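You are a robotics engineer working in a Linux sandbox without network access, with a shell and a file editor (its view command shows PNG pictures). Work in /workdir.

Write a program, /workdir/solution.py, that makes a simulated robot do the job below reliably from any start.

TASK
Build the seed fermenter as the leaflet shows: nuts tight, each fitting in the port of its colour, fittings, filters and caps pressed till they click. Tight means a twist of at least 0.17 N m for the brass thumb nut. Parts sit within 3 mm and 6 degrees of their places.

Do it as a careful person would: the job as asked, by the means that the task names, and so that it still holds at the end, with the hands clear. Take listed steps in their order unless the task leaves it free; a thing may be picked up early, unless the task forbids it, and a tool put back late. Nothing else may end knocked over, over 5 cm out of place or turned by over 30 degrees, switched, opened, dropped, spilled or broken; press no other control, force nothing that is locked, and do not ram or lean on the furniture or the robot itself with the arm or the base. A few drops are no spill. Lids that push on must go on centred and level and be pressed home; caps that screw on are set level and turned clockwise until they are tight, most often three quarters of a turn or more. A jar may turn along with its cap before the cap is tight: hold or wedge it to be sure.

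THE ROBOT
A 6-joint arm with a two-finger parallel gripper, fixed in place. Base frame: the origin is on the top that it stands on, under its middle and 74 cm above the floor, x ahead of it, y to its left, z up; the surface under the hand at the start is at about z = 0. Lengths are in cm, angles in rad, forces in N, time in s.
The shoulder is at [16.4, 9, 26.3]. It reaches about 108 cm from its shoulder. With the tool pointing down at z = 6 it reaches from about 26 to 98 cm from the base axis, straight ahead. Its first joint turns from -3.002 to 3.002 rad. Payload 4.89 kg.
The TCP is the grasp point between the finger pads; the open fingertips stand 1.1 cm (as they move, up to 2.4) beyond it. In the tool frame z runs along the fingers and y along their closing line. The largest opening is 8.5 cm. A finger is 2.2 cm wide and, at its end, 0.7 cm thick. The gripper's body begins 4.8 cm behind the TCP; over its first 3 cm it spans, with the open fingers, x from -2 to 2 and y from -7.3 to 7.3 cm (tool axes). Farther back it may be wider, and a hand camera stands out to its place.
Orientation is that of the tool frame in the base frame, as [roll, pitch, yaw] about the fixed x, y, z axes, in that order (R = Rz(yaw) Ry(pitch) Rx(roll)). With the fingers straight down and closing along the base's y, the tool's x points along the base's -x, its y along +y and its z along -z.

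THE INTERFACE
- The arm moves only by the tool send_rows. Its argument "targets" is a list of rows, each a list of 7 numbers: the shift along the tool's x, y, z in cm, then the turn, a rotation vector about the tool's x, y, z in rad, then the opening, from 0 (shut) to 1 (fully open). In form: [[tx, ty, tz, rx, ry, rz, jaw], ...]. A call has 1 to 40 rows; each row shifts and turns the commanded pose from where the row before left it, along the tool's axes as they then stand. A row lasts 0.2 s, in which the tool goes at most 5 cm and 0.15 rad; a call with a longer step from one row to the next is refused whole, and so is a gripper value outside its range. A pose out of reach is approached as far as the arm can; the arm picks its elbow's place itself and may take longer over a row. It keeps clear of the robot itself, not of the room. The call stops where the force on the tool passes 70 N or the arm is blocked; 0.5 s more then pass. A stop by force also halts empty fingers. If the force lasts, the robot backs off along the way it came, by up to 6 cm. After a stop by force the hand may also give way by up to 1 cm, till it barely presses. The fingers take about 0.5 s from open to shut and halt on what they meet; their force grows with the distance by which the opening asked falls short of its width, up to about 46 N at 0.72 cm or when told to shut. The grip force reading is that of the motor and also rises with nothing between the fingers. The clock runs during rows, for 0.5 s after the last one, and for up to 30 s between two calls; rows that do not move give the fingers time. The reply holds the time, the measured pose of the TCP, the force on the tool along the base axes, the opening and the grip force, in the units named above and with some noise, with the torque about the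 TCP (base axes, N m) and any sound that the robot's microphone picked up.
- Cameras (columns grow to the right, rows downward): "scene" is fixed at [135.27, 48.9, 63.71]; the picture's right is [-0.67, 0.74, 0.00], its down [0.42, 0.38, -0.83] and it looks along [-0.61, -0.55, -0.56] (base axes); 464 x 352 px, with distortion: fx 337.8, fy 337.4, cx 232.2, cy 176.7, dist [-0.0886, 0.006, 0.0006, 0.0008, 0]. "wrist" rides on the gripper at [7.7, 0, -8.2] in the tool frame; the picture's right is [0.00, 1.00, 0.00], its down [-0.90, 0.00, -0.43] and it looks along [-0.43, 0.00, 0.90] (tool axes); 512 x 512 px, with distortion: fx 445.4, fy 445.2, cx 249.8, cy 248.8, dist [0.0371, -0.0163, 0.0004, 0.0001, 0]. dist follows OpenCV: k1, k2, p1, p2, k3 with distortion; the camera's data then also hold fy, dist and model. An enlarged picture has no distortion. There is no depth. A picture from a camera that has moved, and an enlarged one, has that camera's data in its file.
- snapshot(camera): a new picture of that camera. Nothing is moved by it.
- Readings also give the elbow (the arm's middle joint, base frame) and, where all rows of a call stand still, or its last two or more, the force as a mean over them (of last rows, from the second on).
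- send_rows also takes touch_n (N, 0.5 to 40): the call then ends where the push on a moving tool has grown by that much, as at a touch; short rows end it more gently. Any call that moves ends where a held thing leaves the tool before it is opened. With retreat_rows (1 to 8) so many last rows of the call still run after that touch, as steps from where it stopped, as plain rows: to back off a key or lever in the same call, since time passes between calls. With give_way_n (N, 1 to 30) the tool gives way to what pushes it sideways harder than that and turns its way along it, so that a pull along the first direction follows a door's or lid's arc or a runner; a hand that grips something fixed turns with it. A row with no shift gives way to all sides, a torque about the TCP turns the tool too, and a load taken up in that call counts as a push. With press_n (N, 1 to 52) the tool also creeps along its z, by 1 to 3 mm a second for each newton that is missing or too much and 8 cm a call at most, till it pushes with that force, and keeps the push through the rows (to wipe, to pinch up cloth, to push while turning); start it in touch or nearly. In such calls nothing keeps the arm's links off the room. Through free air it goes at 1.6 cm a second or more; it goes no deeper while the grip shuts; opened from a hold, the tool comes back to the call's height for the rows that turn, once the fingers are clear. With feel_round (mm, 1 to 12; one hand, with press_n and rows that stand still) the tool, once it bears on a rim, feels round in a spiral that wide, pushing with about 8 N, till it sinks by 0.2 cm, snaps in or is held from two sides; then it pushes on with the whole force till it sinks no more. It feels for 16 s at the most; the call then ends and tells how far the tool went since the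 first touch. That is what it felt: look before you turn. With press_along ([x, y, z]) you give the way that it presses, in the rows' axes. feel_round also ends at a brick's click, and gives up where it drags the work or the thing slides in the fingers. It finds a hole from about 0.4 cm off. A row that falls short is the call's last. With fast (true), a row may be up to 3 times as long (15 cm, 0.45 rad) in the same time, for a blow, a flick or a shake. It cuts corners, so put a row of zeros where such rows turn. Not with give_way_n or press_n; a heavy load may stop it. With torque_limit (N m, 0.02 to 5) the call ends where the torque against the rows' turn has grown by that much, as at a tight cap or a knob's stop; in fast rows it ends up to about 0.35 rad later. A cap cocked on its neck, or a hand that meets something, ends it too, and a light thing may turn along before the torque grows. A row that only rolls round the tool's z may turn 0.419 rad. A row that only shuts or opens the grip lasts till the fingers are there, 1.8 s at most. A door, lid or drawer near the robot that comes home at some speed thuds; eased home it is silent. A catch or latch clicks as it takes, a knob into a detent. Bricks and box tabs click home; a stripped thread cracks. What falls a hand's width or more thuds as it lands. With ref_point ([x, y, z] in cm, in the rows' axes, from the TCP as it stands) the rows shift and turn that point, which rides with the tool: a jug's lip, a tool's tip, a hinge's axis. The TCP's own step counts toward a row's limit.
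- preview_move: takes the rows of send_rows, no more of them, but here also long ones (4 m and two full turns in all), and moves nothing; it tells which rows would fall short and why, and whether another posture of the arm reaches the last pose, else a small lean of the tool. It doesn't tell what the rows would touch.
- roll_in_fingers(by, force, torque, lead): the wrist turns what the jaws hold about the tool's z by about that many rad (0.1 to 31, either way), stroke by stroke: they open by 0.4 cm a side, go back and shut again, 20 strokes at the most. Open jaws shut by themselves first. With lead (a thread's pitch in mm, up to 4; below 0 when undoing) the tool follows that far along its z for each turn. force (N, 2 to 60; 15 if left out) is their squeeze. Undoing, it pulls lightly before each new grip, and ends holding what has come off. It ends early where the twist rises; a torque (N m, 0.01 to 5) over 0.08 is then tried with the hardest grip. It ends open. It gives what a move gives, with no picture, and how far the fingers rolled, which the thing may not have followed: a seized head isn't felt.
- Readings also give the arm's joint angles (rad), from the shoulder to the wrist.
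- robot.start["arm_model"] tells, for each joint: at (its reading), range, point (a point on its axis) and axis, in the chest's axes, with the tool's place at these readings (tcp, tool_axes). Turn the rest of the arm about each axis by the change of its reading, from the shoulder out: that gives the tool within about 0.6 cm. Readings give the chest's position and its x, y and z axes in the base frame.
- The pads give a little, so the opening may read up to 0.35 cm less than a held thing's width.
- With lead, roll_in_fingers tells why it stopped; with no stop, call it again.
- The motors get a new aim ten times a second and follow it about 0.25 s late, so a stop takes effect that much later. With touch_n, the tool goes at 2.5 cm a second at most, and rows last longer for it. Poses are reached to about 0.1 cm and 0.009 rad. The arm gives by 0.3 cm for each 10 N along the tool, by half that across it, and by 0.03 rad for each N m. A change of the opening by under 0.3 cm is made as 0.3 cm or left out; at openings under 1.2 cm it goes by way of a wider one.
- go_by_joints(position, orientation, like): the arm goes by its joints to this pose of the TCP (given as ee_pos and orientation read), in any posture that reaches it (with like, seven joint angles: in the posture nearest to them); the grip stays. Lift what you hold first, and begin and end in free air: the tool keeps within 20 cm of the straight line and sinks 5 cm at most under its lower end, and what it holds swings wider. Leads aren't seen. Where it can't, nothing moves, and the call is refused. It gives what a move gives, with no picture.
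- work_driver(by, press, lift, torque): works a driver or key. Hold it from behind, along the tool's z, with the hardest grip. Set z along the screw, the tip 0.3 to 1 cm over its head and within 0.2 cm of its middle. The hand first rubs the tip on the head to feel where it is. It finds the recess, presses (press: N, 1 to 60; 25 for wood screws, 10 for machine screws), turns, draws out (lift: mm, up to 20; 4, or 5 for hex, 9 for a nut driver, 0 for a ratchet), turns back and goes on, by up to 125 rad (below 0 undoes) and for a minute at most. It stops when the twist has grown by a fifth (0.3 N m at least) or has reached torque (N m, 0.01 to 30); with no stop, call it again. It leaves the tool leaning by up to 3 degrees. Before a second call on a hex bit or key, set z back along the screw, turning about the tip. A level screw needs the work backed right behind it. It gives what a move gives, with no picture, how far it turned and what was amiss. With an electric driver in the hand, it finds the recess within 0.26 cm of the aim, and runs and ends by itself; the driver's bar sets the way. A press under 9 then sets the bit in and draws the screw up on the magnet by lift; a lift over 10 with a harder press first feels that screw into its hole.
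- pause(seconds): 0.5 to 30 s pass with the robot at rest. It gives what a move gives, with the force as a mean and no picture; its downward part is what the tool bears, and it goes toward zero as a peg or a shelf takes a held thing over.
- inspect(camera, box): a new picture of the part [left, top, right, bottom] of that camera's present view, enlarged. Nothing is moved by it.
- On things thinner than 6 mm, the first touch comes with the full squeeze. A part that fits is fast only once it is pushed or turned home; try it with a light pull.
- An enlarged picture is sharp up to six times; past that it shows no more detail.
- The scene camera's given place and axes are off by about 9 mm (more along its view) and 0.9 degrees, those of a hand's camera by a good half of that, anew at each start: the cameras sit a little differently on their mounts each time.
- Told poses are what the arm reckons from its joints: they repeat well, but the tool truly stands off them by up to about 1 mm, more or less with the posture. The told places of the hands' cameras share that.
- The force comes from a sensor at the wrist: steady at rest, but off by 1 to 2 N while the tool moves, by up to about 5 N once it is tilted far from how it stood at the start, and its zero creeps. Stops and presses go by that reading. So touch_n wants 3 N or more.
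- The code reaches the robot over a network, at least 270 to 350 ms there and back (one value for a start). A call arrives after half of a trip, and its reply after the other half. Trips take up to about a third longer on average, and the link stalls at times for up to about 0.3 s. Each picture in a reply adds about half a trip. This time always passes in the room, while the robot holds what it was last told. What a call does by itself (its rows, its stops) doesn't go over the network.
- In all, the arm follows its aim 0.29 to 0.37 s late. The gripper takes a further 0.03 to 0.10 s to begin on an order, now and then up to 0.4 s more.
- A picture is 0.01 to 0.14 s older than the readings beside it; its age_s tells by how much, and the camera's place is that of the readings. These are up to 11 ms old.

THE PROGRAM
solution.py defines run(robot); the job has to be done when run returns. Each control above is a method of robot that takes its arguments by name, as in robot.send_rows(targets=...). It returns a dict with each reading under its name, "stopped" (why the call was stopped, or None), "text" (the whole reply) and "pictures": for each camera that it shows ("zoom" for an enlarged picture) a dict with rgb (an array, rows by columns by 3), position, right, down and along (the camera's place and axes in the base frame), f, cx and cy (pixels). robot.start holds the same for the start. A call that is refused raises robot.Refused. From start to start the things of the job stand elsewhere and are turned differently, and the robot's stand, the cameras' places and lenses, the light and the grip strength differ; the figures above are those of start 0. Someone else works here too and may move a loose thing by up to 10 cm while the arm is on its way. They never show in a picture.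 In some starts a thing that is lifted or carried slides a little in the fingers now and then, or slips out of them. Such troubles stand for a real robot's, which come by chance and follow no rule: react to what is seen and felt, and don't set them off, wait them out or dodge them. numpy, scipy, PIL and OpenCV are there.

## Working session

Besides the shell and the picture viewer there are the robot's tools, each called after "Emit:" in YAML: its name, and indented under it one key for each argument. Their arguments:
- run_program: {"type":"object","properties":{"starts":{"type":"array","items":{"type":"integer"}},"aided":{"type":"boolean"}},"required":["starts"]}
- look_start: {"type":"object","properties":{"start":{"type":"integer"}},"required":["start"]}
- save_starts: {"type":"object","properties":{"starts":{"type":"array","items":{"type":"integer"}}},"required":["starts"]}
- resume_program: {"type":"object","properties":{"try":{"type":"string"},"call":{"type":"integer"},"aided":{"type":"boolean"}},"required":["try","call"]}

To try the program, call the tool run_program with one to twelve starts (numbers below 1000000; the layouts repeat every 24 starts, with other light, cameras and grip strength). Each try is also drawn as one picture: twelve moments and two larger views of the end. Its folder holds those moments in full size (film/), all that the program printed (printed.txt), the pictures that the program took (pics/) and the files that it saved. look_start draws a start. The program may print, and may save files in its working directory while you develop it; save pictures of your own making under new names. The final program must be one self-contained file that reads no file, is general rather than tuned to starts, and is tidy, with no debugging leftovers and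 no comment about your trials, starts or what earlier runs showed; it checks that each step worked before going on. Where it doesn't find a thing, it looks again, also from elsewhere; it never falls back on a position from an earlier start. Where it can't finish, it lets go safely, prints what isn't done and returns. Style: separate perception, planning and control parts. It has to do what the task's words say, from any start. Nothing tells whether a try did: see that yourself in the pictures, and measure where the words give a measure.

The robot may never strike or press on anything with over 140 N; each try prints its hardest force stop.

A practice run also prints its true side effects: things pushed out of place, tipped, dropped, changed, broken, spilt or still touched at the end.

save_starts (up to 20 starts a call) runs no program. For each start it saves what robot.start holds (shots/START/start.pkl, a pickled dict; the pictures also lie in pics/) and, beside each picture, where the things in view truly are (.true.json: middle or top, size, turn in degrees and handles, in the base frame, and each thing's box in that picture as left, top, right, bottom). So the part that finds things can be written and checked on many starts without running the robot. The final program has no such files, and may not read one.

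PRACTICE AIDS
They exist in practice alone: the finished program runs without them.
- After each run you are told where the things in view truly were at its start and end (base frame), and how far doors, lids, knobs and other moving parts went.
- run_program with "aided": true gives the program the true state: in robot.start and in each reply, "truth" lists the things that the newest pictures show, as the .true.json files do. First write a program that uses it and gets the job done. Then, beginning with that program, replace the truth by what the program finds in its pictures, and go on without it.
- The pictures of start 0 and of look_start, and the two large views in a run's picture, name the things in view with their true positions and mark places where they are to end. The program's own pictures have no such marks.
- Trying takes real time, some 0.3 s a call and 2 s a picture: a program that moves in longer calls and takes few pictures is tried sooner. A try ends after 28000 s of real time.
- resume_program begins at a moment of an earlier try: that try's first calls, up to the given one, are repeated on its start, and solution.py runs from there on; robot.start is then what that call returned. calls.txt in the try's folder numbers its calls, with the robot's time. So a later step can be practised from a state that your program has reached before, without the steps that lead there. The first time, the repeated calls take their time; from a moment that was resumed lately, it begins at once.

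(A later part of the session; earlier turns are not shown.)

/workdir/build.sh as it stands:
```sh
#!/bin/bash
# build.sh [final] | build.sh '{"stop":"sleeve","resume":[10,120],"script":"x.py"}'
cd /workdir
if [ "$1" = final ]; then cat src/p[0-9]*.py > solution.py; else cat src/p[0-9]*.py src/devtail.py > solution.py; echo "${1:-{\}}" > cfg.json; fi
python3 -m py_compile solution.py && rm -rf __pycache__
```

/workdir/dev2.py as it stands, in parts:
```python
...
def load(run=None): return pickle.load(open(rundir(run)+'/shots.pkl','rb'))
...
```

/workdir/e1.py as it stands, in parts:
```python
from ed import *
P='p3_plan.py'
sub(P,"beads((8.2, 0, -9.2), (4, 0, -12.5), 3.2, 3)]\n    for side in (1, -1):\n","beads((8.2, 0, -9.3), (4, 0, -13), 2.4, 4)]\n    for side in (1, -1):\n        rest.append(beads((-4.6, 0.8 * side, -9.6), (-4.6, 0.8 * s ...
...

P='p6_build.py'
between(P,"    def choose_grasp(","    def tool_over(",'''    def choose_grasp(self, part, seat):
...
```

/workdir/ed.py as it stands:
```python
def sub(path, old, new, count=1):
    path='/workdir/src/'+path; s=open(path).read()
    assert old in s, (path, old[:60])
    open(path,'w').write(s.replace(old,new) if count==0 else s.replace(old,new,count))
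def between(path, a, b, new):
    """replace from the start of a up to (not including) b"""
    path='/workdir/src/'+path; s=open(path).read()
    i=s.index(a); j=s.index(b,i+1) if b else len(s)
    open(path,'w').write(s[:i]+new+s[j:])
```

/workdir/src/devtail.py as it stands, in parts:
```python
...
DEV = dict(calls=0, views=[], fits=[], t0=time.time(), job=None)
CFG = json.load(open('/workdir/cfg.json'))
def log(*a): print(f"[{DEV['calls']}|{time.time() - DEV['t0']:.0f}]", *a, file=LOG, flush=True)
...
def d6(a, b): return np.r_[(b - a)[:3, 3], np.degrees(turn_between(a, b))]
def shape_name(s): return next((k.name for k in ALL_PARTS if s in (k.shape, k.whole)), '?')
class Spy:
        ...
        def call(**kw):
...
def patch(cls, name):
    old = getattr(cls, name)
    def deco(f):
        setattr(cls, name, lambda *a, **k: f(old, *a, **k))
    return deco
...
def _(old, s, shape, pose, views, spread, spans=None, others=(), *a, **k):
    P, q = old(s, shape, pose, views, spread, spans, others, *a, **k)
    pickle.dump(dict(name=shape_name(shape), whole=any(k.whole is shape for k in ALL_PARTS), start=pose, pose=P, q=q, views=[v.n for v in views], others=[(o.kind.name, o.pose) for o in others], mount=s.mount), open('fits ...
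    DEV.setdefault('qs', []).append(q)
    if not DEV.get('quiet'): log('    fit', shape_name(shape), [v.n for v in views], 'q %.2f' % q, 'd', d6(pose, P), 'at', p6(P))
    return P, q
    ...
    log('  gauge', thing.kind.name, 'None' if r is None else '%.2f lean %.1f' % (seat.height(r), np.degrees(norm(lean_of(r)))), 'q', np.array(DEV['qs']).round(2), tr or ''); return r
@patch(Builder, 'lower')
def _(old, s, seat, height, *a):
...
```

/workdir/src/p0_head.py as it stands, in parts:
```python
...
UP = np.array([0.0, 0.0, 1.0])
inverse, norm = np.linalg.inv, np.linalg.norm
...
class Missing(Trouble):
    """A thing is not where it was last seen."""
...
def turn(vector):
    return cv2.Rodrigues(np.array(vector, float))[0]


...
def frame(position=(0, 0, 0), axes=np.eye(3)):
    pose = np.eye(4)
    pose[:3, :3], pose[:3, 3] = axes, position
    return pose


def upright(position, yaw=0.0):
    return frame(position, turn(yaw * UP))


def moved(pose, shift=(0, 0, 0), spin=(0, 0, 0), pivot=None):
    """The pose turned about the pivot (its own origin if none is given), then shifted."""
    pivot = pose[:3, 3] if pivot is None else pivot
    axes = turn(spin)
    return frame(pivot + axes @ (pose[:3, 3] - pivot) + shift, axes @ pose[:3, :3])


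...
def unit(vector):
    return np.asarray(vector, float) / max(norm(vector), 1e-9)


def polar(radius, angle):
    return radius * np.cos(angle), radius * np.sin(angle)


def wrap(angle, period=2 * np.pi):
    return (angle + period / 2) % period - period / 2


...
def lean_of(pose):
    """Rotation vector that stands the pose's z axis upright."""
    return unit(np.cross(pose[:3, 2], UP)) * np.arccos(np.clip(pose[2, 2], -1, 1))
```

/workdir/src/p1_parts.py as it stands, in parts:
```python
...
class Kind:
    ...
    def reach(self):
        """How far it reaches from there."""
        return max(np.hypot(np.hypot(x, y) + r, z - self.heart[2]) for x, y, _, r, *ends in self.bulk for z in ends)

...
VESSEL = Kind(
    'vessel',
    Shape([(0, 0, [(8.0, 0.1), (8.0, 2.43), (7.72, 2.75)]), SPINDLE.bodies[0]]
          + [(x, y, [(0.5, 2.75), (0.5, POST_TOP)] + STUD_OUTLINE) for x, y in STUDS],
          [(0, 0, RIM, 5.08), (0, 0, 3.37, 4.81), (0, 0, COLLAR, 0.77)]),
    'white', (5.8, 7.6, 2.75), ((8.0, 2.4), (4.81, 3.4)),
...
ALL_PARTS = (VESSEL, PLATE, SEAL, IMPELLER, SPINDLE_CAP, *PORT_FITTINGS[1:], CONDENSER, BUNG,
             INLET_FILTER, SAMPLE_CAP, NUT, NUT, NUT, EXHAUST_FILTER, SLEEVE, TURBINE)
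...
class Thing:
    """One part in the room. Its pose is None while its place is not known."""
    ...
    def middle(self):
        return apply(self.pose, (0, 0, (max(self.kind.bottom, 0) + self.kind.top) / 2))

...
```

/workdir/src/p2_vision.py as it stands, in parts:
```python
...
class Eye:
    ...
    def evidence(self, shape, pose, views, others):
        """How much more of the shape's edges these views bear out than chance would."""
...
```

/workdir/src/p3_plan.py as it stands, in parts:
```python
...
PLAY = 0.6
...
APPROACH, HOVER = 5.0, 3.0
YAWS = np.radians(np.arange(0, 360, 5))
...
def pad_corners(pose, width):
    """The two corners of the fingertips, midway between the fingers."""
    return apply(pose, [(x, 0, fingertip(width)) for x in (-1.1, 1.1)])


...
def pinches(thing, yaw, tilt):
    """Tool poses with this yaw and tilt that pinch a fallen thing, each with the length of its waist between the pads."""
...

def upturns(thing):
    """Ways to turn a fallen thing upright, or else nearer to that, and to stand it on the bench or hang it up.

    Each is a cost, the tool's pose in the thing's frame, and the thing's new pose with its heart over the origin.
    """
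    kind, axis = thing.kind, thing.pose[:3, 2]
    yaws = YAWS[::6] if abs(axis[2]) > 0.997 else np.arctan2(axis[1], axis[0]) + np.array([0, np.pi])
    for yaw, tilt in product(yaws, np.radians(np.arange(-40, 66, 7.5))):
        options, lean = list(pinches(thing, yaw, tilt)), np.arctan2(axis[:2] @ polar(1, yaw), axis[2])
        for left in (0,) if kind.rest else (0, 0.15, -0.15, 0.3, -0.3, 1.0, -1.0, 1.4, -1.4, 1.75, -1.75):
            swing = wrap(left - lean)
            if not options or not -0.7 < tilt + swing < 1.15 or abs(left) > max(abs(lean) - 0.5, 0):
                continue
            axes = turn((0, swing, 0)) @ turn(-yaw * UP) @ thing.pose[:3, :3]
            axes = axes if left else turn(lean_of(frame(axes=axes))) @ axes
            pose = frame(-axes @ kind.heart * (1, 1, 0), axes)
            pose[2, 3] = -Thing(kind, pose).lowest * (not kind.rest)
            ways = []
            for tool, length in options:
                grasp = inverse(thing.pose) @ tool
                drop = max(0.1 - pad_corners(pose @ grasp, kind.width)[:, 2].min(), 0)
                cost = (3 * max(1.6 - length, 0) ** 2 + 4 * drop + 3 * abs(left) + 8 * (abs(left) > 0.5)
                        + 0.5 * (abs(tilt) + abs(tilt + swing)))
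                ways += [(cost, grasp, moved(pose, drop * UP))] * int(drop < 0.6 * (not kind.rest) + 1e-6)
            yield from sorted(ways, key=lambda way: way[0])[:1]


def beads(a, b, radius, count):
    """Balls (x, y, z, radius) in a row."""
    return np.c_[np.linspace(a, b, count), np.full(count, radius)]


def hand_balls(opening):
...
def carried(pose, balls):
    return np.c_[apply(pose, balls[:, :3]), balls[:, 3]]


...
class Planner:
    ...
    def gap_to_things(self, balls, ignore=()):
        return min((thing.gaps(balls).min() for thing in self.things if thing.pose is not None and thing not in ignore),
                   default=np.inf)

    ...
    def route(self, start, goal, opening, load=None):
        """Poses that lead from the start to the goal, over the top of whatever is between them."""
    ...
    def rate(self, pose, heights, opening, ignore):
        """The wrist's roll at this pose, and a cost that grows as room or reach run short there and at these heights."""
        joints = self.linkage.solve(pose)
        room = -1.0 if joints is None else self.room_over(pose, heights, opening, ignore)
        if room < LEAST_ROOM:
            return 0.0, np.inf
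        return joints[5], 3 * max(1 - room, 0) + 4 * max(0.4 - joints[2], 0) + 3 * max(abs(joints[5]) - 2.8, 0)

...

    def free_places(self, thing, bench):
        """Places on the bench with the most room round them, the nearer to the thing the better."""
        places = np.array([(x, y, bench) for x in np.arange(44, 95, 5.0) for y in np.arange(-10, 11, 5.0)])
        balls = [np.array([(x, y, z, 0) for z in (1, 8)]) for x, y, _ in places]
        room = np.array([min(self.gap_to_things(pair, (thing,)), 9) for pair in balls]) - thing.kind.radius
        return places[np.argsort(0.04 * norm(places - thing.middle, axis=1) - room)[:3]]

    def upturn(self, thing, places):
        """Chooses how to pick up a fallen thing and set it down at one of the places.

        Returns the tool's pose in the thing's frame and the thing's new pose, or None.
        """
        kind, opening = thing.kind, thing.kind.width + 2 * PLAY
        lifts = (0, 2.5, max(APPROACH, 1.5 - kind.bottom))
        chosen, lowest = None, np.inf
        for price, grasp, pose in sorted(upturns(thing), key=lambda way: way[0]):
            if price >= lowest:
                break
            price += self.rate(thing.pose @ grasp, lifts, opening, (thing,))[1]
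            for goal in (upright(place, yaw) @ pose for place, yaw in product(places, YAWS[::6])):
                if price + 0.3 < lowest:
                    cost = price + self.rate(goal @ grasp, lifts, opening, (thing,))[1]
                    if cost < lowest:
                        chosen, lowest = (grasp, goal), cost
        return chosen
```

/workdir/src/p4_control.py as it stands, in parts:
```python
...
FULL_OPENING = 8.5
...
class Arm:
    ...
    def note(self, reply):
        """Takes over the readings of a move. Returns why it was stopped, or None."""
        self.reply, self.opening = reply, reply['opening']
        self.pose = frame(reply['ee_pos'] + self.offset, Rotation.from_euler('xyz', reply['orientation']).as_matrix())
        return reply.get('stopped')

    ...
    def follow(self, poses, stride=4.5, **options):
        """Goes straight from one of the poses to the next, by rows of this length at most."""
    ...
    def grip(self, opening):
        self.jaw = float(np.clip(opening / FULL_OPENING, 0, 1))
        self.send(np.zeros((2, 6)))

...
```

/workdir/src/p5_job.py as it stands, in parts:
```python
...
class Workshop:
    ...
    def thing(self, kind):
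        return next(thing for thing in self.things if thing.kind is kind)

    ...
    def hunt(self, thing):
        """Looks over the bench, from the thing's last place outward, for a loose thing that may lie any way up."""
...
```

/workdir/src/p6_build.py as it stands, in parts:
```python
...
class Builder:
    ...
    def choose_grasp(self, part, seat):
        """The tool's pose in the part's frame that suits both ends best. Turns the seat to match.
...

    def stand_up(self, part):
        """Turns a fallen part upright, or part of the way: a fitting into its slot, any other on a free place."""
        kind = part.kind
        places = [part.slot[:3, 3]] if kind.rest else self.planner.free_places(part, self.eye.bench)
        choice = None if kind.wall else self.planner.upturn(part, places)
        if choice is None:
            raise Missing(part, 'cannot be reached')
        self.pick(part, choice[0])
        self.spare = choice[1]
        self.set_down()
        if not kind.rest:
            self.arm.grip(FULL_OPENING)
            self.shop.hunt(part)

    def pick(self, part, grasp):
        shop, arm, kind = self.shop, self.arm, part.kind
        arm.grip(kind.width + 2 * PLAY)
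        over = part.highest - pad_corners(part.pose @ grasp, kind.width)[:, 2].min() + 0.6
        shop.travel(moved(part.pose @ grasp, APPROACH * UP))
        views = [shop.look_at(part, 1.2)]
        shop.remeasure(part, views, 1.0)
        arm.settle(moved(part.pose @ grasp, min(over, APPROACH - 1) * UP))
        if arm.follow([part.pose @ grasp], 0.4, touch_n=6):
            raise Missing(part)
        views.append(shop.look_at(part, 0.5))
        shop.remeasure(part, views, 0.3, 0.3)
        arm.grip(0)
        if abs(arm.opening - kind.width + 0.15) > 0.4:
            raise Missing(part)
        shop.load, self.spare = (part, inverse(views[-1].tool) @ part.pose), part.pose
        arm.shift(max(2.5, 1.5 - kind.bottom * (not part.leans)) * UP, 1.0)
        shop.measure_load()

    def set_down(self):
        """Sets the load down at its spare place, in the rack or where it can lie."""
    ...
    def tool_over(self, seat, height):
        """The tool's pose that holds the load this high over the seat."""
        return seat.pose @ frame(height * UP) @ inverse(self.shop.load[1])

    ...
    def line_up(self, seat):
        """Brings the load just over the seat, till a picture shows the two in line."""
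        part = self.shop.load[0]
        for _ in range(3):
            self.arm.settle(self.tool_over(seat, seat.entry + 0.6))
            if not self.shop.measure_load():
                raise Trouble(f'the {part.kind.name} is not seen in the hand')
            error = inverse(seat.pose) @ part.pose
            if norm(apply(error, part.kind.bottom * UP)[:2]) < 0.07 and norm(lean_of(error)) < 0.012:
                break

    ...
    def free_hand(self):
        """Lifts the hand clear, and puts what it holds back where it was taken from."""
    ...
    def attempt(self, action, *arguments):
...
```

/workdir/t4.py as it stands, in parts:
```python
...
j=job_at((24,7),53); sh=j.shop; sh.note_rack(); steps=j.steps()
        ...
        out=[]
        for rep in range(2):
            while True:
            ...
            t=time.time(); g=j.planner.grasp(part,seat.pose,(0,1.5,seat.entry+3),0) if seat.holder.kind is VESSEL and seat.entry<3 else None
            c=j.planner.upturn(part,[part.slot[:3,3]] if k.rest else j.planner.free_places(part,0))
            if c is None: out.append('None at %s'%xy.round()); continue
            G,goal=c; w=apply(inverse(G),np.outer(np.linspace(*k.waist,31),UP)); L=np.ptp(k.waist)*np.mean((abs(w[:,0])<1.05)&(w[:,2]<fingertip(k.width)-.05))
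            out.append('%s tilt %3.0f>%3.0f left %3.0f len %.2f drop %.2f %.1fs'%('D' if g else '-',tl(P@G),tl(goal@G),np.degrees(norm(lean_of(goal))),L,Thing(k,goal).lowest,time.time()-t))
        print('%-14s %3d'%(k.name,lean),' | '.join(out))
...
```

```bash
cd /workdir && python3 - <<'EOF'
from ed import *
between('p3_plan.py','def upturns(thing):','def beads(', '''def upturns(thing):
    """Ways to turn a fallen thing upright, or else nearer to that, or just to lay it elsewhere.

    Each is a cost, the tool's pose in the thing's frame, and the thing's new pose with its heart over the origin.
    """
    kind, axis = thing.kind, thing.pose[:3, 2]
    yaws = YAWS[::6] if abs(axis[2]) > 0.997 else np.arctan2(axis[1], axis[0]) + np.array([0, np.pi])
    for yaw, tilt in product(yaws, np.radians(np.arange(-45, 61, 5))):
        options, lean = list(pinches(thing, yaw, tilt)), np.arctan2(axis[:2] @ polar(1, yaw), axis[2])
        leans_left = {lean: 16, 0: 0}
        if not kind.rest:
            leans_left.update({left: 4 * abs(left) for left in (0.15, -0.15, 0.3, -0.3) if abs(left) < abs(lean)})
        if abs(lean) > 1.9:
            leans_left.update({left: 8 + abs(left) for left in (1.1, -1.1, 1.45, -1.45, 1.75, -1.75)})
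        for left, price in leans_left.items():
            swing, hangs = wrap(left - lean), kind.rest and not left
            if not options or not -0.8 < tilt + swing < 1.05 + 0.3 * bool(hangs):
                continue
            axes = turn((0, swing, 0)) @ turn(-yaw * UP) @ thing.pose[:3, :3]
            axes = axes if left else turn(lean_of(frame(axes=axes))) @ axes
            pose = frame(-axes @ kind.heart * (1, 1, 0), axes)
            pose[2, 3] = 0 if hangs else -Thing(kind, pose).lowest
            ways = []
            for tool, length in options:
                grasp = inverse(thing.pose) @ tool
                drop = max((0.5 if hangs else 0.1) - pad_corners(pose @ grasp, kind.width)[:, 2].min(), 0)
                cost = price + 3 * max(1.6 - length, 0) ** 2 + 4 * drop + 0.5 * (tilt ** 2 + (tilt + swing) ** 2)
                ways += [(cost, grasp, moved(pose, drop * UP))] * int(drop <= (0 if hangs else 0.6))
            yield from sorted(ways, key=lambda way: way[0])[:1]


''')
between('p3_plan.py','    def free_places(self, thing, bench):',None,'''    def free_places(self, thing, bench):
        """Places on the bench with the most room round them, the nearer to the thing the better."""
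        places = np.array([(x, y, bench) for x in np.arange(44, 95, 5.0) for y in np.arange(-10, 11, 5.0)])
        room = [min(self.gap_to_things(beads(place + UP, place + 8 * UP, 0, 2), (thing,)), 12) for place in places]
        return places[np.argsort(0.04 * norm(places - thing.middle, axis=1) - room)[:4]]

    def upturn(self, thing, bench):
        """Chooses how to pick up a fallen thing, and where to stand it, hang it up or lay it across the arm's reach.

        Returns the tool's pose in the thing's frame and the thing's new pose, or None.
        """
        kind, opening = thing.kind, thing.kind.width + 2 * PLAY
        lifts, free = (0, 2.5, max(APPROACH, 1.5 - kind.bottom)), self.free_places(thing, bench)
        chosen, lowest = None, np.inf
        for price, grasp, pose in sorted(upturns(thing), key=lambda way: way[0]):
            if price >= lowest:
                break
            price += self.rate(thing.pose @ grasp, lifts[:2], opening, (thing,))[1]
            hangs = kind.rest and not Thing(kind, pose).leans
            for place, yaw in product([thing.slot[:3, 3]] if hangs else free, YAWS[::3 if hangs else 6]):
                goal = upright(place, yaw) @ pose
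                cost = price + 3 * abs(goal[:2, 2] @ unit(place[:2]))
                if cost + 0.3 < lowest and (hangs or self.gap_to_things(carried(goal, kind.skin), (thing,)) > 1):
                    cost += self.rate(goal @ grasp, lifts, opening, (thing,))[1]
                    if cost < lowest:
                        chosen, lowest = (grasp, goal), cost
        return chosen


''')
between('p6_build.py','    def stand_up(self, part):','    def pick(','''    def stand_up(self, part):
        """Turns a fallen part upright, or part of the way: a fitting into its slot, any other on a free place."""
        choice = None if part.kind.wall else self.planner.upturn(part, self.eye.bench)
        if choice is None:
            raise Missing(part, 'cannot be reached')
        self.pick(part, choice[0])
        self.spare = choice[1]
        self.set_down()
        if part.leans or not part.kind.rest:
            self.arm.grip(FULL_OPENING)
            self.shop.hunt(part)

''')
s=open('t4.py').read()
s=s.replace("c=j.planner.upturn(part,[part.slot[:3,3]] if k.rest else j.planner.free_places(part,0))","c=j.planner.upturn(part,0)").replace('range(2)','range(3)').replace("'%s tilt %3.0f>%3.0f left %3.0f len %.2f drop %.2f %.1fs'","'%s %3.0f>%3.0f left %3.0f len %.1f dr %.1f %.0fs'")
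open('t4.py','w').write(s)
EOF
timeout 570 python3 t4.py
```

```text
spindle cap     90 - -15> 58 left  17 len 1.3 dr 0.1 0s | - -15> 58 left  17 len 1.3 dr 0.1 0s | - -15> 58 left  17 len 1.3 dr 0.1 0s
spindle cap    180 -  55>-25 left 100 len 1.0 dr 0.2 2s | -  60>-20 left 100 len 1.0 dr 0.1 1s | -  50>-30 left 100 len 1.0 dr 0.2 2s
sample cap      90 - -15> 58 left  17 len 1.5 dr 0.2 0s | - -15> 58 left  17 len 1.5 dr 0.2 0s | -   0>  0 left  90 len 1.5 dr 0.0 0s
sample cap     180 -  60>-20 left 100 len 1.2 dr 0.0 1s | - -20> 60 left 100 len 1.0 dr 0.1 2s | -  60>-20 left 100 len 1.2 dr 0.1 1s
sleeve          90 - -15> 58 left  17 len 1.7 dr 0.0 0s | -   0>  0 left  90 len 1.7 dr 0.0 0s | - -15> 58 left  17 len 1.7 dr 0.0 0s
thumb nut       56 - -20> 19 left  17 len 1.0 dr 0.0 1s | -  -5>-44 left  17 len 1.0 dr 0.0 1s | D -30> 26 left   0 len 1.0 dr 0.0 1s
thumb nut       90 -  30>-43 left  17 len 1.0 dr 0.0 0s | - -30> 60 left   0 len 0.9 dr 0.0 0s | - -30> 60 left   0 len 0.9 dr 0.0 0s
thumb nut      180 -  35>-45 left 100 len 0.7 dr 0.3 2s | -  50>-30 left 100 len 0.8 dr 0.0 1s | -  55>-25 left 100 len 0.8 dr 0.0 1s
inlet filter    61 -  30>-31 left   0 len 0.8 dr 0.0 0s | -  30>-31 left   0 len 0.8 dr 0.0 0s | -  30>-31 left   0 len 0.8 dr 0.0 0s
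inlet filter    90 - -45> 45 left   0 len 0.8 dr 0.0 0s | -   0>  0 left  90 len 0.8 dr 0.0 0s | - -45> 45 left   0 len 0.8 dr 0.0 0s
inlet filter   136 - -35> 38 left  63 len 0.8 dr 0.0 0s | -   0> 36 left 100 len 0.8 dr 0.0 0s | -  35>-38 left  63 len 0.8 dr 0.0 0s
exhaust filter  50 -  25>-25 left   0 len 0.8 dr 0.0 0s | - -25> 25 left   0 len 0.8 dr 0.0 0s | -  25>-25 left   0 len 0.8 dr 0.0 0s
exhaust filter 145 -  15> 60 left 100 len 0.8 dr 0.0 0s | -  40>-42 left  63 len 0.8 dr 0.0 0s | - -10> 35 left 100 len 0.8 dr 0.0 0s
turbine         33 - -15>-39 left   9 len 0.4 dr 0.0 0s | -  15> 48 left   0 len 0.4 dr 0.0 0s | - -15>-39 left   9 len 0.4 dr 0.0 0s
turbine         90 - -35> 55 left   0 len 0.4 dr 0.0 0s | -  45>-45 left   0 len 0.4 dr 0.0 0s | -  45>-45 left   0 len 0.4 dr 0.0 0s
impeller        30 -  25> 55 left   0 len 0.4 dr 0.0 0s | -  25> 55 left   0 len 0.4 dr 0.0 0s | -  25> 55 left   0 len 0.4 dr 0.0 0s
impeller        90 -  20> 20 left  90 len 0.7 dr 0.0 0s | - -20>-20 left  90 len 0.7 dr 0.0 0s | - -35> 55 left   0 len 0.4 dr 0.0 0s
blanking bung   88 - -15> 73 left   0 len 1.8 dr 7.9 0s | - -25> 63 left   0 len 1.1 dr 7.9 0s | -   0>  0 left  88 len 1.7 dr 0.0 0s
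oxygen probe    88 - -15> 73 left   0 len 1.9 dr 1.0 0s | - -30> 58 left   0 len 1.5 dr 1.0 0s | - -30> 58 left   0 len 1.5 dr 1.0 0s
air sparger     90 - -25> 65 left   0 len 1.5 dr 0.8 0s | - -25> 65 left   0 len 1.5 dr 0.8 0s | -   0>  0 left  90 len 1.8 dr 0.0 0s
condenser       90 - -40> 50 left   0 len 1.7 dr 7.9 0s | -   0>  0 left  90 len 1.7 dr 0.0 0s | - -20> 70 left   0 len 1.8 dr 7.9 0s
```

```bash
cd /workdir && python3 - <<'EOF'
from ed import *
sub('devtail.py',"""    pickle.dump(dict(name=shape_name(shape), whole""","""    if not DEV.get('mute'): pickle.dump(dict(name=shape_name(shape), whole""")
sub('devtail.py',"    if not DEV.get('quiet'): log('    fit'","    if not DEV.get('quiet') and not DEV.get('mute'): log('    fit'")
sub('devtail.py',"@patch(Builder, 'lower')","""def truth_of(kind):
    words = kind.name.split()
    return [(t['name'], t['centre'], t.get('tilt')) for t in DEV.get('truth', []) if 'centre' in t and all(w in t['name'] for w in words[-1:]) and (len(words) < 2 or words[-1] not in ('cap', 'filter', 'probe') or words[0] in t['name'])]
def tell(kind, pose): return 'None' if pose is None else '%s lean %.0f low %.2f' % (Thing(kind, pose).middle.round(1), np.degrees(norm(lean_of(pose))), Thing(kind, pose).lowest)
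@patch(Eye, 'attitudes')
def _(old, s, kind, point, view, others):
    DEV['mute'] = True; t = time.time(); r = old(s, kind, point, view, others); DEV['mute'] = False
    log('  attitudes', view.n, point.round(1), tell(kind, r[0]), 'ev %.0f' % s.evidence(kind.whole or kind.shape, r[0], [view], others), '%.0fs' % (time.time() - t)); return r
@patch(Workshop, 'examine')
def _(old, s, kind, *a):
    DEV['quiet'] = True; DEV['qs'] = []; r = old(s, kind, *a); DEV['quiet'] = False
    log('  EXAMINE', kind.name, tell(kind, r), 'q %.2f' % DEV['qs'][-1], truth_of(kind)); return r
@patch(Planner, 'upturn')
def _(old, s, thing, *a):
    r = old(s, thing, *a); tl = lambda T: round(np.degrees(np.arccos(-T[2, 2])) * np.sign(T[2, 0] + 1e-9))
    log('  UPTURN', thing.kind.name, r and (tl(thing.pose @ r[0]), tl(r[1] @ r[0]), tell(thing.kind, r[1]))); return r
@patch(Workshop, 'measure_load')
def _(old, s):
    DEV['quiet'] = True; DEV['qs'] = []; before = s.load
    try: r = old(s)
    finally: DEV['quiet'] = False
    log('    in hand', before[0].kind.name, 'q %.2f>%.2f' % (DEV['qs'][0], max(DEV['qs'])), 'd', d6(before[1], s.load[1]).round(2)); return r
@patch(Builder, 'lower')""")
open('x4.py','w').write('''# drop parts on their way, one after the other, and recover each
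shop, arm, eye, P = job.shop, job.arm, job.eye, job.planner
rng = np.random.default_rng(CFG.get('seed', 0))
job.attempt(job.prepare)
steps = job.steps()
def drop(part, seat, shop=shop, arm=arm, job=job, P=P, rng=rng, state={}):
    if part not in state:
        job.pick(part, job.choose_grasp(part, seat))
        path = P.route(arm.pose, job.tool_over(seat, seat.entry + HOVER), arm.opening, shop.load)
        far = [i for i, p in enumerate(path) if norm((p - shop.thing(VESSEL).pose)[:2, 3]) > 13 and p[2, 3] > 10] or [1]
        k = min(far[int(len(far) * rng.uniform(0.2, 1))], len(path) - 1)
        def send(rows, **o):
            rows = list(rows)[:40]
            return arm.note(arm.call('send_rows', targets=[[*map(float, r), 0.0 if i < len(rows) - 2 else 1.0] for i, r in enumerate(rows)]))
        arm.send = send; arm.follow(path[:k + 1]); del arm.send; arm.jaw = 1.0
        state[part] = 1; part.pose = arm.pose @ shop.load[1]; shop.load = None
        log('DROPPED', part.kind.name, part.pose[:3, 3]); arm.call('pause', seconds=2)
        raise Missing(part)
    job.choose_grasp(part, seat)
    log('RECOVERED', part.kind.name, tell(part.kind, part.pose))
for name in CFG['drop']:
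    part = shop.thing(next(k for k in ALL_PARTS if k.name == name))
    seat = next(s for _, p, s in steps if p is part)
    try: job.attempt(drop, part, seat)
    except Trouble as t:
        log('FAILED', name, t)
        try: job.free_hand()
        except Trouble: shop.load = None
        arm.grip(FULL_OPENING)
''')
EOF
./build.sh '{"script":"x4.py","0":{"seed":0,"drop":["sleeve","oxygen probe","thumb nut","inlet filter"]},"1":{"seed":1,"drop":["turbine","blanking bung","sample cap","head plate"]},"2":{"seed":2,"drop":["spindle cap","air sparger","exhaust filter","seal ring"]},"3":{"seed":3,"drop":["impeller","condenser","thumb nut","temperature sensor"]},"5":{"seed":5,"drop":["sample pipe","thumb nut","sleeve","sample cap"]},"6":{"seed":6,"drop":["acidity probe","spindle cap","turbine","inlet filter"]}}'
```

```text
(no output)
```

Emit:
run_program:
  starts: [0,1,2,3,5,6]
  aided: true

```text
start 0: the program ran to its end; ended at 455 s after 195 calls; force stops 0; side effects: none; picture: runs/026_start0/film.png
truly, at the start (base frame, cm): fermenter vessel middle [72.0, -1.3, 7.5], turned 172.0 degrees; steel turbine middle [92.5, 2.4, 1.2], turned 173.0 degrees; white spacer sleeve middle [85.9, 1.9, 1.0], turned -148.0 degrees; teal impeller middle [97.8, 8.9, 1.2], turned 157.0 degrees; red seal ring middle [110.8, -2.2, 0.6], turned -161.0 degrees; beige head plate middle [93.1, -10.7, 1.7], turned -179.0 degrees; purple spindle cap middle [97.9, 0.1, 0.7], turned -149.0 degrees; brass thumb nut middle [63.8, 12.2, 0.9], turned -179.0 degrees; brass thumb nut middle [50.7, -6.5, 0.9], turned -173.0 degrees; brass thumb nut middle [41.4, -2.5, 0.9], turned -144.0 degrees; red acidity probe middle [39.3, -18.7, 7.1], turned 169.0 degrees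; blue oxygen probe middle [56.6, -22.0, 7.1], turned 169.0 degrees; yellow temperature sensor middle [43.6, -19.5, 7.0], turned 169.0 degrees; green air sparger middle [34.9, -17.9, 7.5], turned 169.0 degrees; orange sample pipe middle [52.2, -21.2, 7.0], turned 169.0 degrees; black blanking bung middle [60.9, -22.8, 9.8], turned 169.0 degrees
truly, at the end (base frame, cm): fermenter vessel middle [72.0, -1.3, 7.5], turned 172.0 degrees; steel turbine middle [92.5, 2.4, 1.2], turned 173.0 degrees; white spacer sleeve middle [85.8, 1.8, 1.0], turned -160.0 degrees; teal impeller middle [97.8, 8.9, 1.2], turned 157.0 degrees; red seal ring middle [110.8, -2.2, 0.6], turned -161.0 degrees; beige head plate middle [93.2, -10.7, 1.7], turned -179.0 degrees; purple spindle cap middle [97.9, 0.1, 0.7], turned -149.0 degrees; brass thumb nut middle [83.9, 10.2, 0.9], turned 109.0 degrees; brass thumb nut middle [50.7, -6.5, 0.9], turned -173.0 degrees; brass thumb nut middle [41.4, -2.5, 0.9], turned -144.0 degrees; red acidity probe middle [39.3, -18.8, 7.1], turned 169.0 degrees; blue oxygen probe middle [56.7, -22.0, 7.1], turned -101.0 degrees; yellow temperature sensor middle [43.7, -19.5, 7.0], turned 169.0 degrees; green air sparger middle [35.0, -17.9, 7.5], turned 170.0 degrees; orange sample pipe middle [52.3, -21.1, 7.0], turned 170.0 degrees; black blanking bung middle [61.0, -22.8, 9.8], turned 170.0 degrees

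start 1: the program ran to its end; ended at 448 s after 179 calls; force stops 0; side effects: none; picture: runs/026_start1/film.png
truly, at the start (base frame, cm): fermenter vessel middle [71.1, -7.6, 7.5], turned -177.0 degrees; steel turbine middle [86.0, 15.1, 1.2], turned 167.0 degrees; white spacer sleeve middle [80.6, 12.7, 1.0], turned -179.0 degrees; teal impeller middle [97.1, 6.4, 1.2], turned -172.0 degrees; red seal ring middle [109.9, -0.2, 0.6], turned 178.0 degrees; beige head plate middle [91.4, -8.1, 1.7], turned -155.0 degrees; purple spindle cap middle [103.3, 8.6, 0.7], turned -175.0 degrees; brass thumb nut middle [52.8, -2.3, 0.9], turned 152.0 degrees; brass thumb nut middle [53.4, -8.5, 0.9], turned 161.0 degrees; brass thumb nut middle [46.8, 5.5, 0.9], turned -179.0 degrees; red acidity probe middle [34.7, -19.5, 7.1], turned 180.0 degrees; blue oxygen probe middle [52.3, -19.5, 7.1], turned 180.0 degrees; yellow temperature sensor middle [39.1, -19.5, 7.0], turned 180.0 degrees; green air sparger middle [30.3, -19.5, 7.5], turned 180.0 degrees; orange sample pipe middle [47.9, -19.5, 7.0], turned 180.0 degrees; black blanking bung middle [56.7, -19.5, 9.8], turned 180.0 degrees
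truly, at the end (base frame, cm): fermenter vessel middle [71.1, -7.6, 7.5], turned -177.0 degrees; steel turbine middle [64.0, 11.7, 1.2], turned -166.0 degrees; white spacer sleeve middle [80.6, 12.7, 1.0], turned -179.0 degrees; teal impeller middle [97.1, 6.4, 1.2], turned -172.0 degrees; red seal ring middle [109.9, -0.2, 0.6], turned 178.0 degrees; beige head plate middle [91.3, -8.4, 1.7], turned -156.0 degrees; purple spindle cap middle [103.3, 8.6, 0.7], turned -175.0 degrees; brass thumb nut middle [52.8, -2.3, 0.9], turned 152.0 degrees; brass thumb nut middle [53.4, -8.5, 0.9], turned 161.0 degrees; brass thumb nut middle [46.8, 5.5, 0.9], turned -179.0 degrees; red acidity probe middle [34.7, -19.5, 7.1], turned 180.0 degrees; green air sparger middle [30.3, -19.5, 7.5], turned 180.0 degrees; black blanking bung middle [85.5, 1.7, 0.9], turned 70.0 degrees; green inlet filter middle [67.0, 4.8, 1.5], turned -148.0 degrees; orange sample cap middle [63.1, -11.1, 0.7], turned -152.0 degrees; white exhaust filter middle [42.1, -1.3, 1.5], turned -158.0 degrees

start 2: the program ran to its end; ended at 349 s after 161 calls; force stops 0; side effects: none; picture: runs/026_start2/film.png
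truly, at the start (base frame, cm): fermenter vessel middle [71.3, -0.2, 7.5], turned 165.0 degrees; steel turbine middle [73.1, 13.9, 1.2], turned 143.0 degrees; white spacer sleeve middle [92.0, 2.3, 1.0], turned 171.0 degrees; teal impeller middle [97.0, 4.4, 1.2], turned -164.0 degrees; red seal ring middle [109.4, -2.3, 0.6], turned 147.0 degrees; beige head plate middle [91.7, -9.2, 1.7], turned 168.0 degrees; purple spindle cap middle [101.1, 15.5, 0.7], turned 155.0 degrees; brass thumb nut middle [56.9, 2.9, 0.9], turned -155.0 degrees; brass thumb nut middle [52.1, -0.5, 0.9], turned 172.0 degrees; red acidity probe middle [39.4, -23.8, 7.1], turned -160.0 degrees; blue oxygen probe middle [56.0, -17.7, 7.1], turned -160.0 degrees; yellow temperature sensor middle [43.6, -22.3, 7.0], turned -160.0 degrees; green air sparger middle [35.3, -25.3, 7.5], turned -160.0 degrees; orange sample pipe middle [51.8, -19.3, 7.0], turned -160.0 degrees; black blanking bung middle [60.1, -16.2, 9.8], turned -160.0 degrees; green inlet filter middle [62.0, 13.9, 1.5], turned -156.0 degrees
truly, at the end (base frame, cm): fermenter vessel middle [71.3, -0.2, 7.5], turned 165.0 degrees; steel turbine middle [73.1, 13.9, 1.2], turned 143.0 degrees; white spacer sleeve middle [92.0, 2.3, 1.0], turned 171.0 degrees; teal impeller middle [97.0, 4.4, 1.2], turned -164.0 degrees; red seal ring middle [117.2, 1.4, 0.6], turned 147.0 degrees; beige head plate middle [91.7, -9.2, 1.7], turned 168.0 degrees; purple spindle cap middle [117.7, 18.3, 0.7], turned -43.0 degrees; brass thumb nut middle [56.9, 2.9, 0.9], turned -155.0 degrees; brass thumb nut middle [52.1, -0.5, 0.9], turned 172.0 degrees; red acidity probe middle [39.4, -23.8, 7.1], turned -160.0 degrees; blue oxygen probe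 middle [56.0, -17.7, 7.1], turned -160.0 degrees; yellow temperature sensor middle [43.6, -22.3, 7.0], turned -160.0 degrees; green air sparger middle [68.0, -26.8, 0.9], turned -80.0 degrees; orange sample pipe middle [51.8, -19.3, 7.0], turned -160.0 degrees; black blanking bung middle [60.1, -16.2, 9.8], turned -160.0 degrees; green inlet filter middle [62.0, 13.9, 1.5], turned -156.0 degrees

start 3: the program ran to its end; ended at 614 s after 221 calls; force stops 0; side effects: none; picture: runs/026_start3/film.png
truly, at the start (base frame, cm): fermenter vessel middle [73.3, -3.6, 7.5], turned 169.0 degrees; steel turbine middle [73.3, 14.3, 1.2], turned -166.0 degrees; white spacer sleeve middle [92.5, 13.8, 1.0], turned -168.0 degrees; teal impeller middle [86.7, 15.7, 1.2], turned -169.0 degrees; red seal ring middle [111.0, 2.5, 0.6], turned 171.0 degrees; beige head plate middle [94.5, -3.5, 1.7], turned 173.0 degrees; purple spindle cap middle [98.0, 13.5, 0.7], turned -170.0 degrees; brass thumb nut middle [61.0, 0.3, 0.9], turned -175.0 degrees; brass thumb nut middle [51.2, 5.4, 0.9], turned 166.0 degrees; brass thumb nut middle [45.5, 2.0, 0.9], turned 157.0 degrees; red acidity probe middle [31.0, -10.8, 7.1], turned -168.0 degrees; blue oxygen probe middle [48.2, -7.2, 7.1], turned -168.0 degrees; yellow temperature sensor middle [35.3, -9.9, 7.0], turned -168.0 degrees; green air sparger middle [26.7, -11.7, 7.5], turned -168.0 degrees; orange sample pipe middle [43.9, -8.1, 7.0], turned -168.0 degrees; black blanking bung middle [52.5, -6.3, 9.8], turned -168.0 degrees
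truly, at the end (base frame, cm): fermenter vessel middle [73.3, -3.6, 7.5], turned 169.0 degrees; steel turbine middle [73.3, 14.3, 1.2], turned -166.0 degrees; white spacer sleeve middle [92.5, 13.8, 1.0], turned -168.0 degrees; teal impeller middle [86.7, 15.7, 1.2], turned -168.0 degrees; red seal ring middle [111.0, 2.5, 0.6], turned 171.0 degrees; beige head plate middle [94.5, -3.5, 1.7], turned 173.0 degrees; purple spindle cap middle [98.0, 13.5, 0.7], turned -170.0 degrees; brass thumb nut middle [60.9, 0.4, 0.9], turned -175.0 degrees; brass thumb nut middle [51.2, 5.4, 0.9], turned 166.0 degrees; brass thumb nut middle [45.5, 2.0, 0.9], turned 157.0 degrees; red acidity probe middle [31.0, -10.8, 7.1], turned -168.0 degrees; blue oxygen probe middle [48.2, -7.2, 7.1], turned -168.0 degrees; yellow temperature sensor middle [94.1, -18.2, 0.9], turned 80.0 degrees; green air sparger middle [26.7, -11.7, 7.5], turned -168.0 degrees; orange sample pipe middle [43.9, -8.1, 7.0], turned -168.0 degrees; black blanking bung middle [52.5, -6.3, 9.8], turned -168.0 degrees

start 5: the program ran to its end; ended at 1800 s after 693 calls; force stops 0; side effects: none; picture: runs/026_start5/film.png
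truly, at the start (base frame, cm): fermenter vessel middle [70.2, -5.3, 7.5], turned 172.0 degrees; steel turbine middle [78.8, 14.9, 1.2], turned 152.0 degrees; white spacer sleeve middle [82.4, 6.9, 1.0], turned 153.0 degrees; teal impeller middle [93.6, 5.1, 1.2], turned 160.0 degrees; red seal ring middle [106.6, -5.6, 0.6], turned 160.0 degrees; beige head plate middle [89.4, -7.6, 1.7], turned 179.0 degrees; purple spindle cap middle [103.7, 8.2, 0.7], turned 177.0 degrees; brass thumb nut middle [64.1, 13.9, 0.9], turned -174.0 degrees; brass thumb nut middle [63.5, 6.8, 0.9], turned 178.0 degrees; brass thumb nut middle [56.9, 15.5, 0.9], turned -149.0 degrees; red acidity probe middle [33.3, -12.0, 7.1], turned -173.0 degrees; blue oxygen probe middle [50.8, -10.0, 7.1], turned -173.0 degrees; yellow temperature sensor middle [37.7, -11.5, 7.0], turned -173.0 degrees; green air sparger middle [29.0, -12.6, 7.5], turned -173.0 degrees; orange sample pipe middle [46.4, -10.5, 7.0], turned -173.0 degrees; black blanking bung middle [55.2, -9.5, 9.8], turned -173.0 degrees
truly, at the end (base frame, cm):

start 6: the program ran to its end; ended at 1235 s after 536 calls; force stops 0; side effects: none; picture: runs/026_start6/film.png
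truly, at the start (base frame, cm): fermenter vessel middle [70.7, -4.9, 7.5], turned -170.0 degrees; steel turbine middle [75.0, 13.1, 1.2], turned -142.0 degrees; white spacer sleeve middle [81.9, 16.4, 1.0], turned 172.0 degrees; teal impeller middle [97.2, 10.1, 1.2], turned -158.0 degrees; red seal ring middle [110.1, 0.8, 0.6], turned -146.0 degrees; beige head plate middle [90.3, -2.5, 1.7], turned 169.0 degrees; purple spindle cap middle [93.4, 15.4, 0.7], turned -178.0 degrees; brass thumb nut middle [68.3, 8.6, 0.9], turned 156.0 degrees; brass thumb nut middle [55.1, 0.3, 0.9], turned 160.0 degrees; brass thumb nut middle [56.7, 4.8, 0.9], turned -171.0 degrees; red acidity probe middle [34.3, -13.3, 7.1], turned -170.0 degrees; blue oxygen probe middle [51.7, -10.2, 7.1], turned -170.0 degrees; yellow temperature sensor middle [38.7, -12.5, 7.0], turned -170.0 degrees; green air sparger middle [30.0, -14.1, 7.5], turned -170.0 degrees; orange sample pipe middle [47.3, -11.0, 7.0], turned -170.0 degrees; black blanking bung middle [56.0, -9.5, 9.8], turned -170.0 degrees
truly, at the end (base frame, cm): fermenter vessel middle [70.7, -4.9, 7.5], turned -170.0 degrees; steel turbine middle [75.0, 13.1, 1.2], turned -142.0 degrees; white spacer sleeve middle [81.9, 16.4, 1.0], turned 172.0 degrees; teal impeller middle [97.2, 10.1, 1.2], turned -158.0 degrees; red seal ring middle [110.1, 0.8, 0.6], turned -146.0 degrees; beige head plate middle [90.3, -2.5, 1.7], turned 169.0 degrees; purple spindle cap middle [49.1, 0.0, 0.7], turned 1.0 degrees; brass thumb nut middle [68.3, 8.6, 0.9], turned 156.0 degrees; brass thumb nut middle [55.1, 0.3, 0.9], turned 160.0 degrees; brass thumb nut middle [56.7, 4.8, 0.9], turned -171.0 degrees; red acidity probe middle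 [34.3, -13.0, 7.1], turned 126.0 degrees; blue oxygen probe middle [51.7, -10.1, 7.1], turned -170.0 degrees; yellow temperature sensor middle [38.6, -12.3, 7.0], turned -170.0 degrees; green air sparger middle [30.0, -13.8, 7.5], turned -170.0 degrees; orange sample pipe middle [47.3, -10.8, 7.0], turned -170.0 degrees; black blanking bung middle [56.0, -9.4, 9.8], turned -170.0 degrees
solution.py:1992: RuntimeWarning: invalid value encountered in arccos
  r = old(s, thing, *a); tl = lambda T: round(np.degrees(np.arccos(-T[2, 2])) * np.sign(T[2, 0] + 1e-9))
EXC
```

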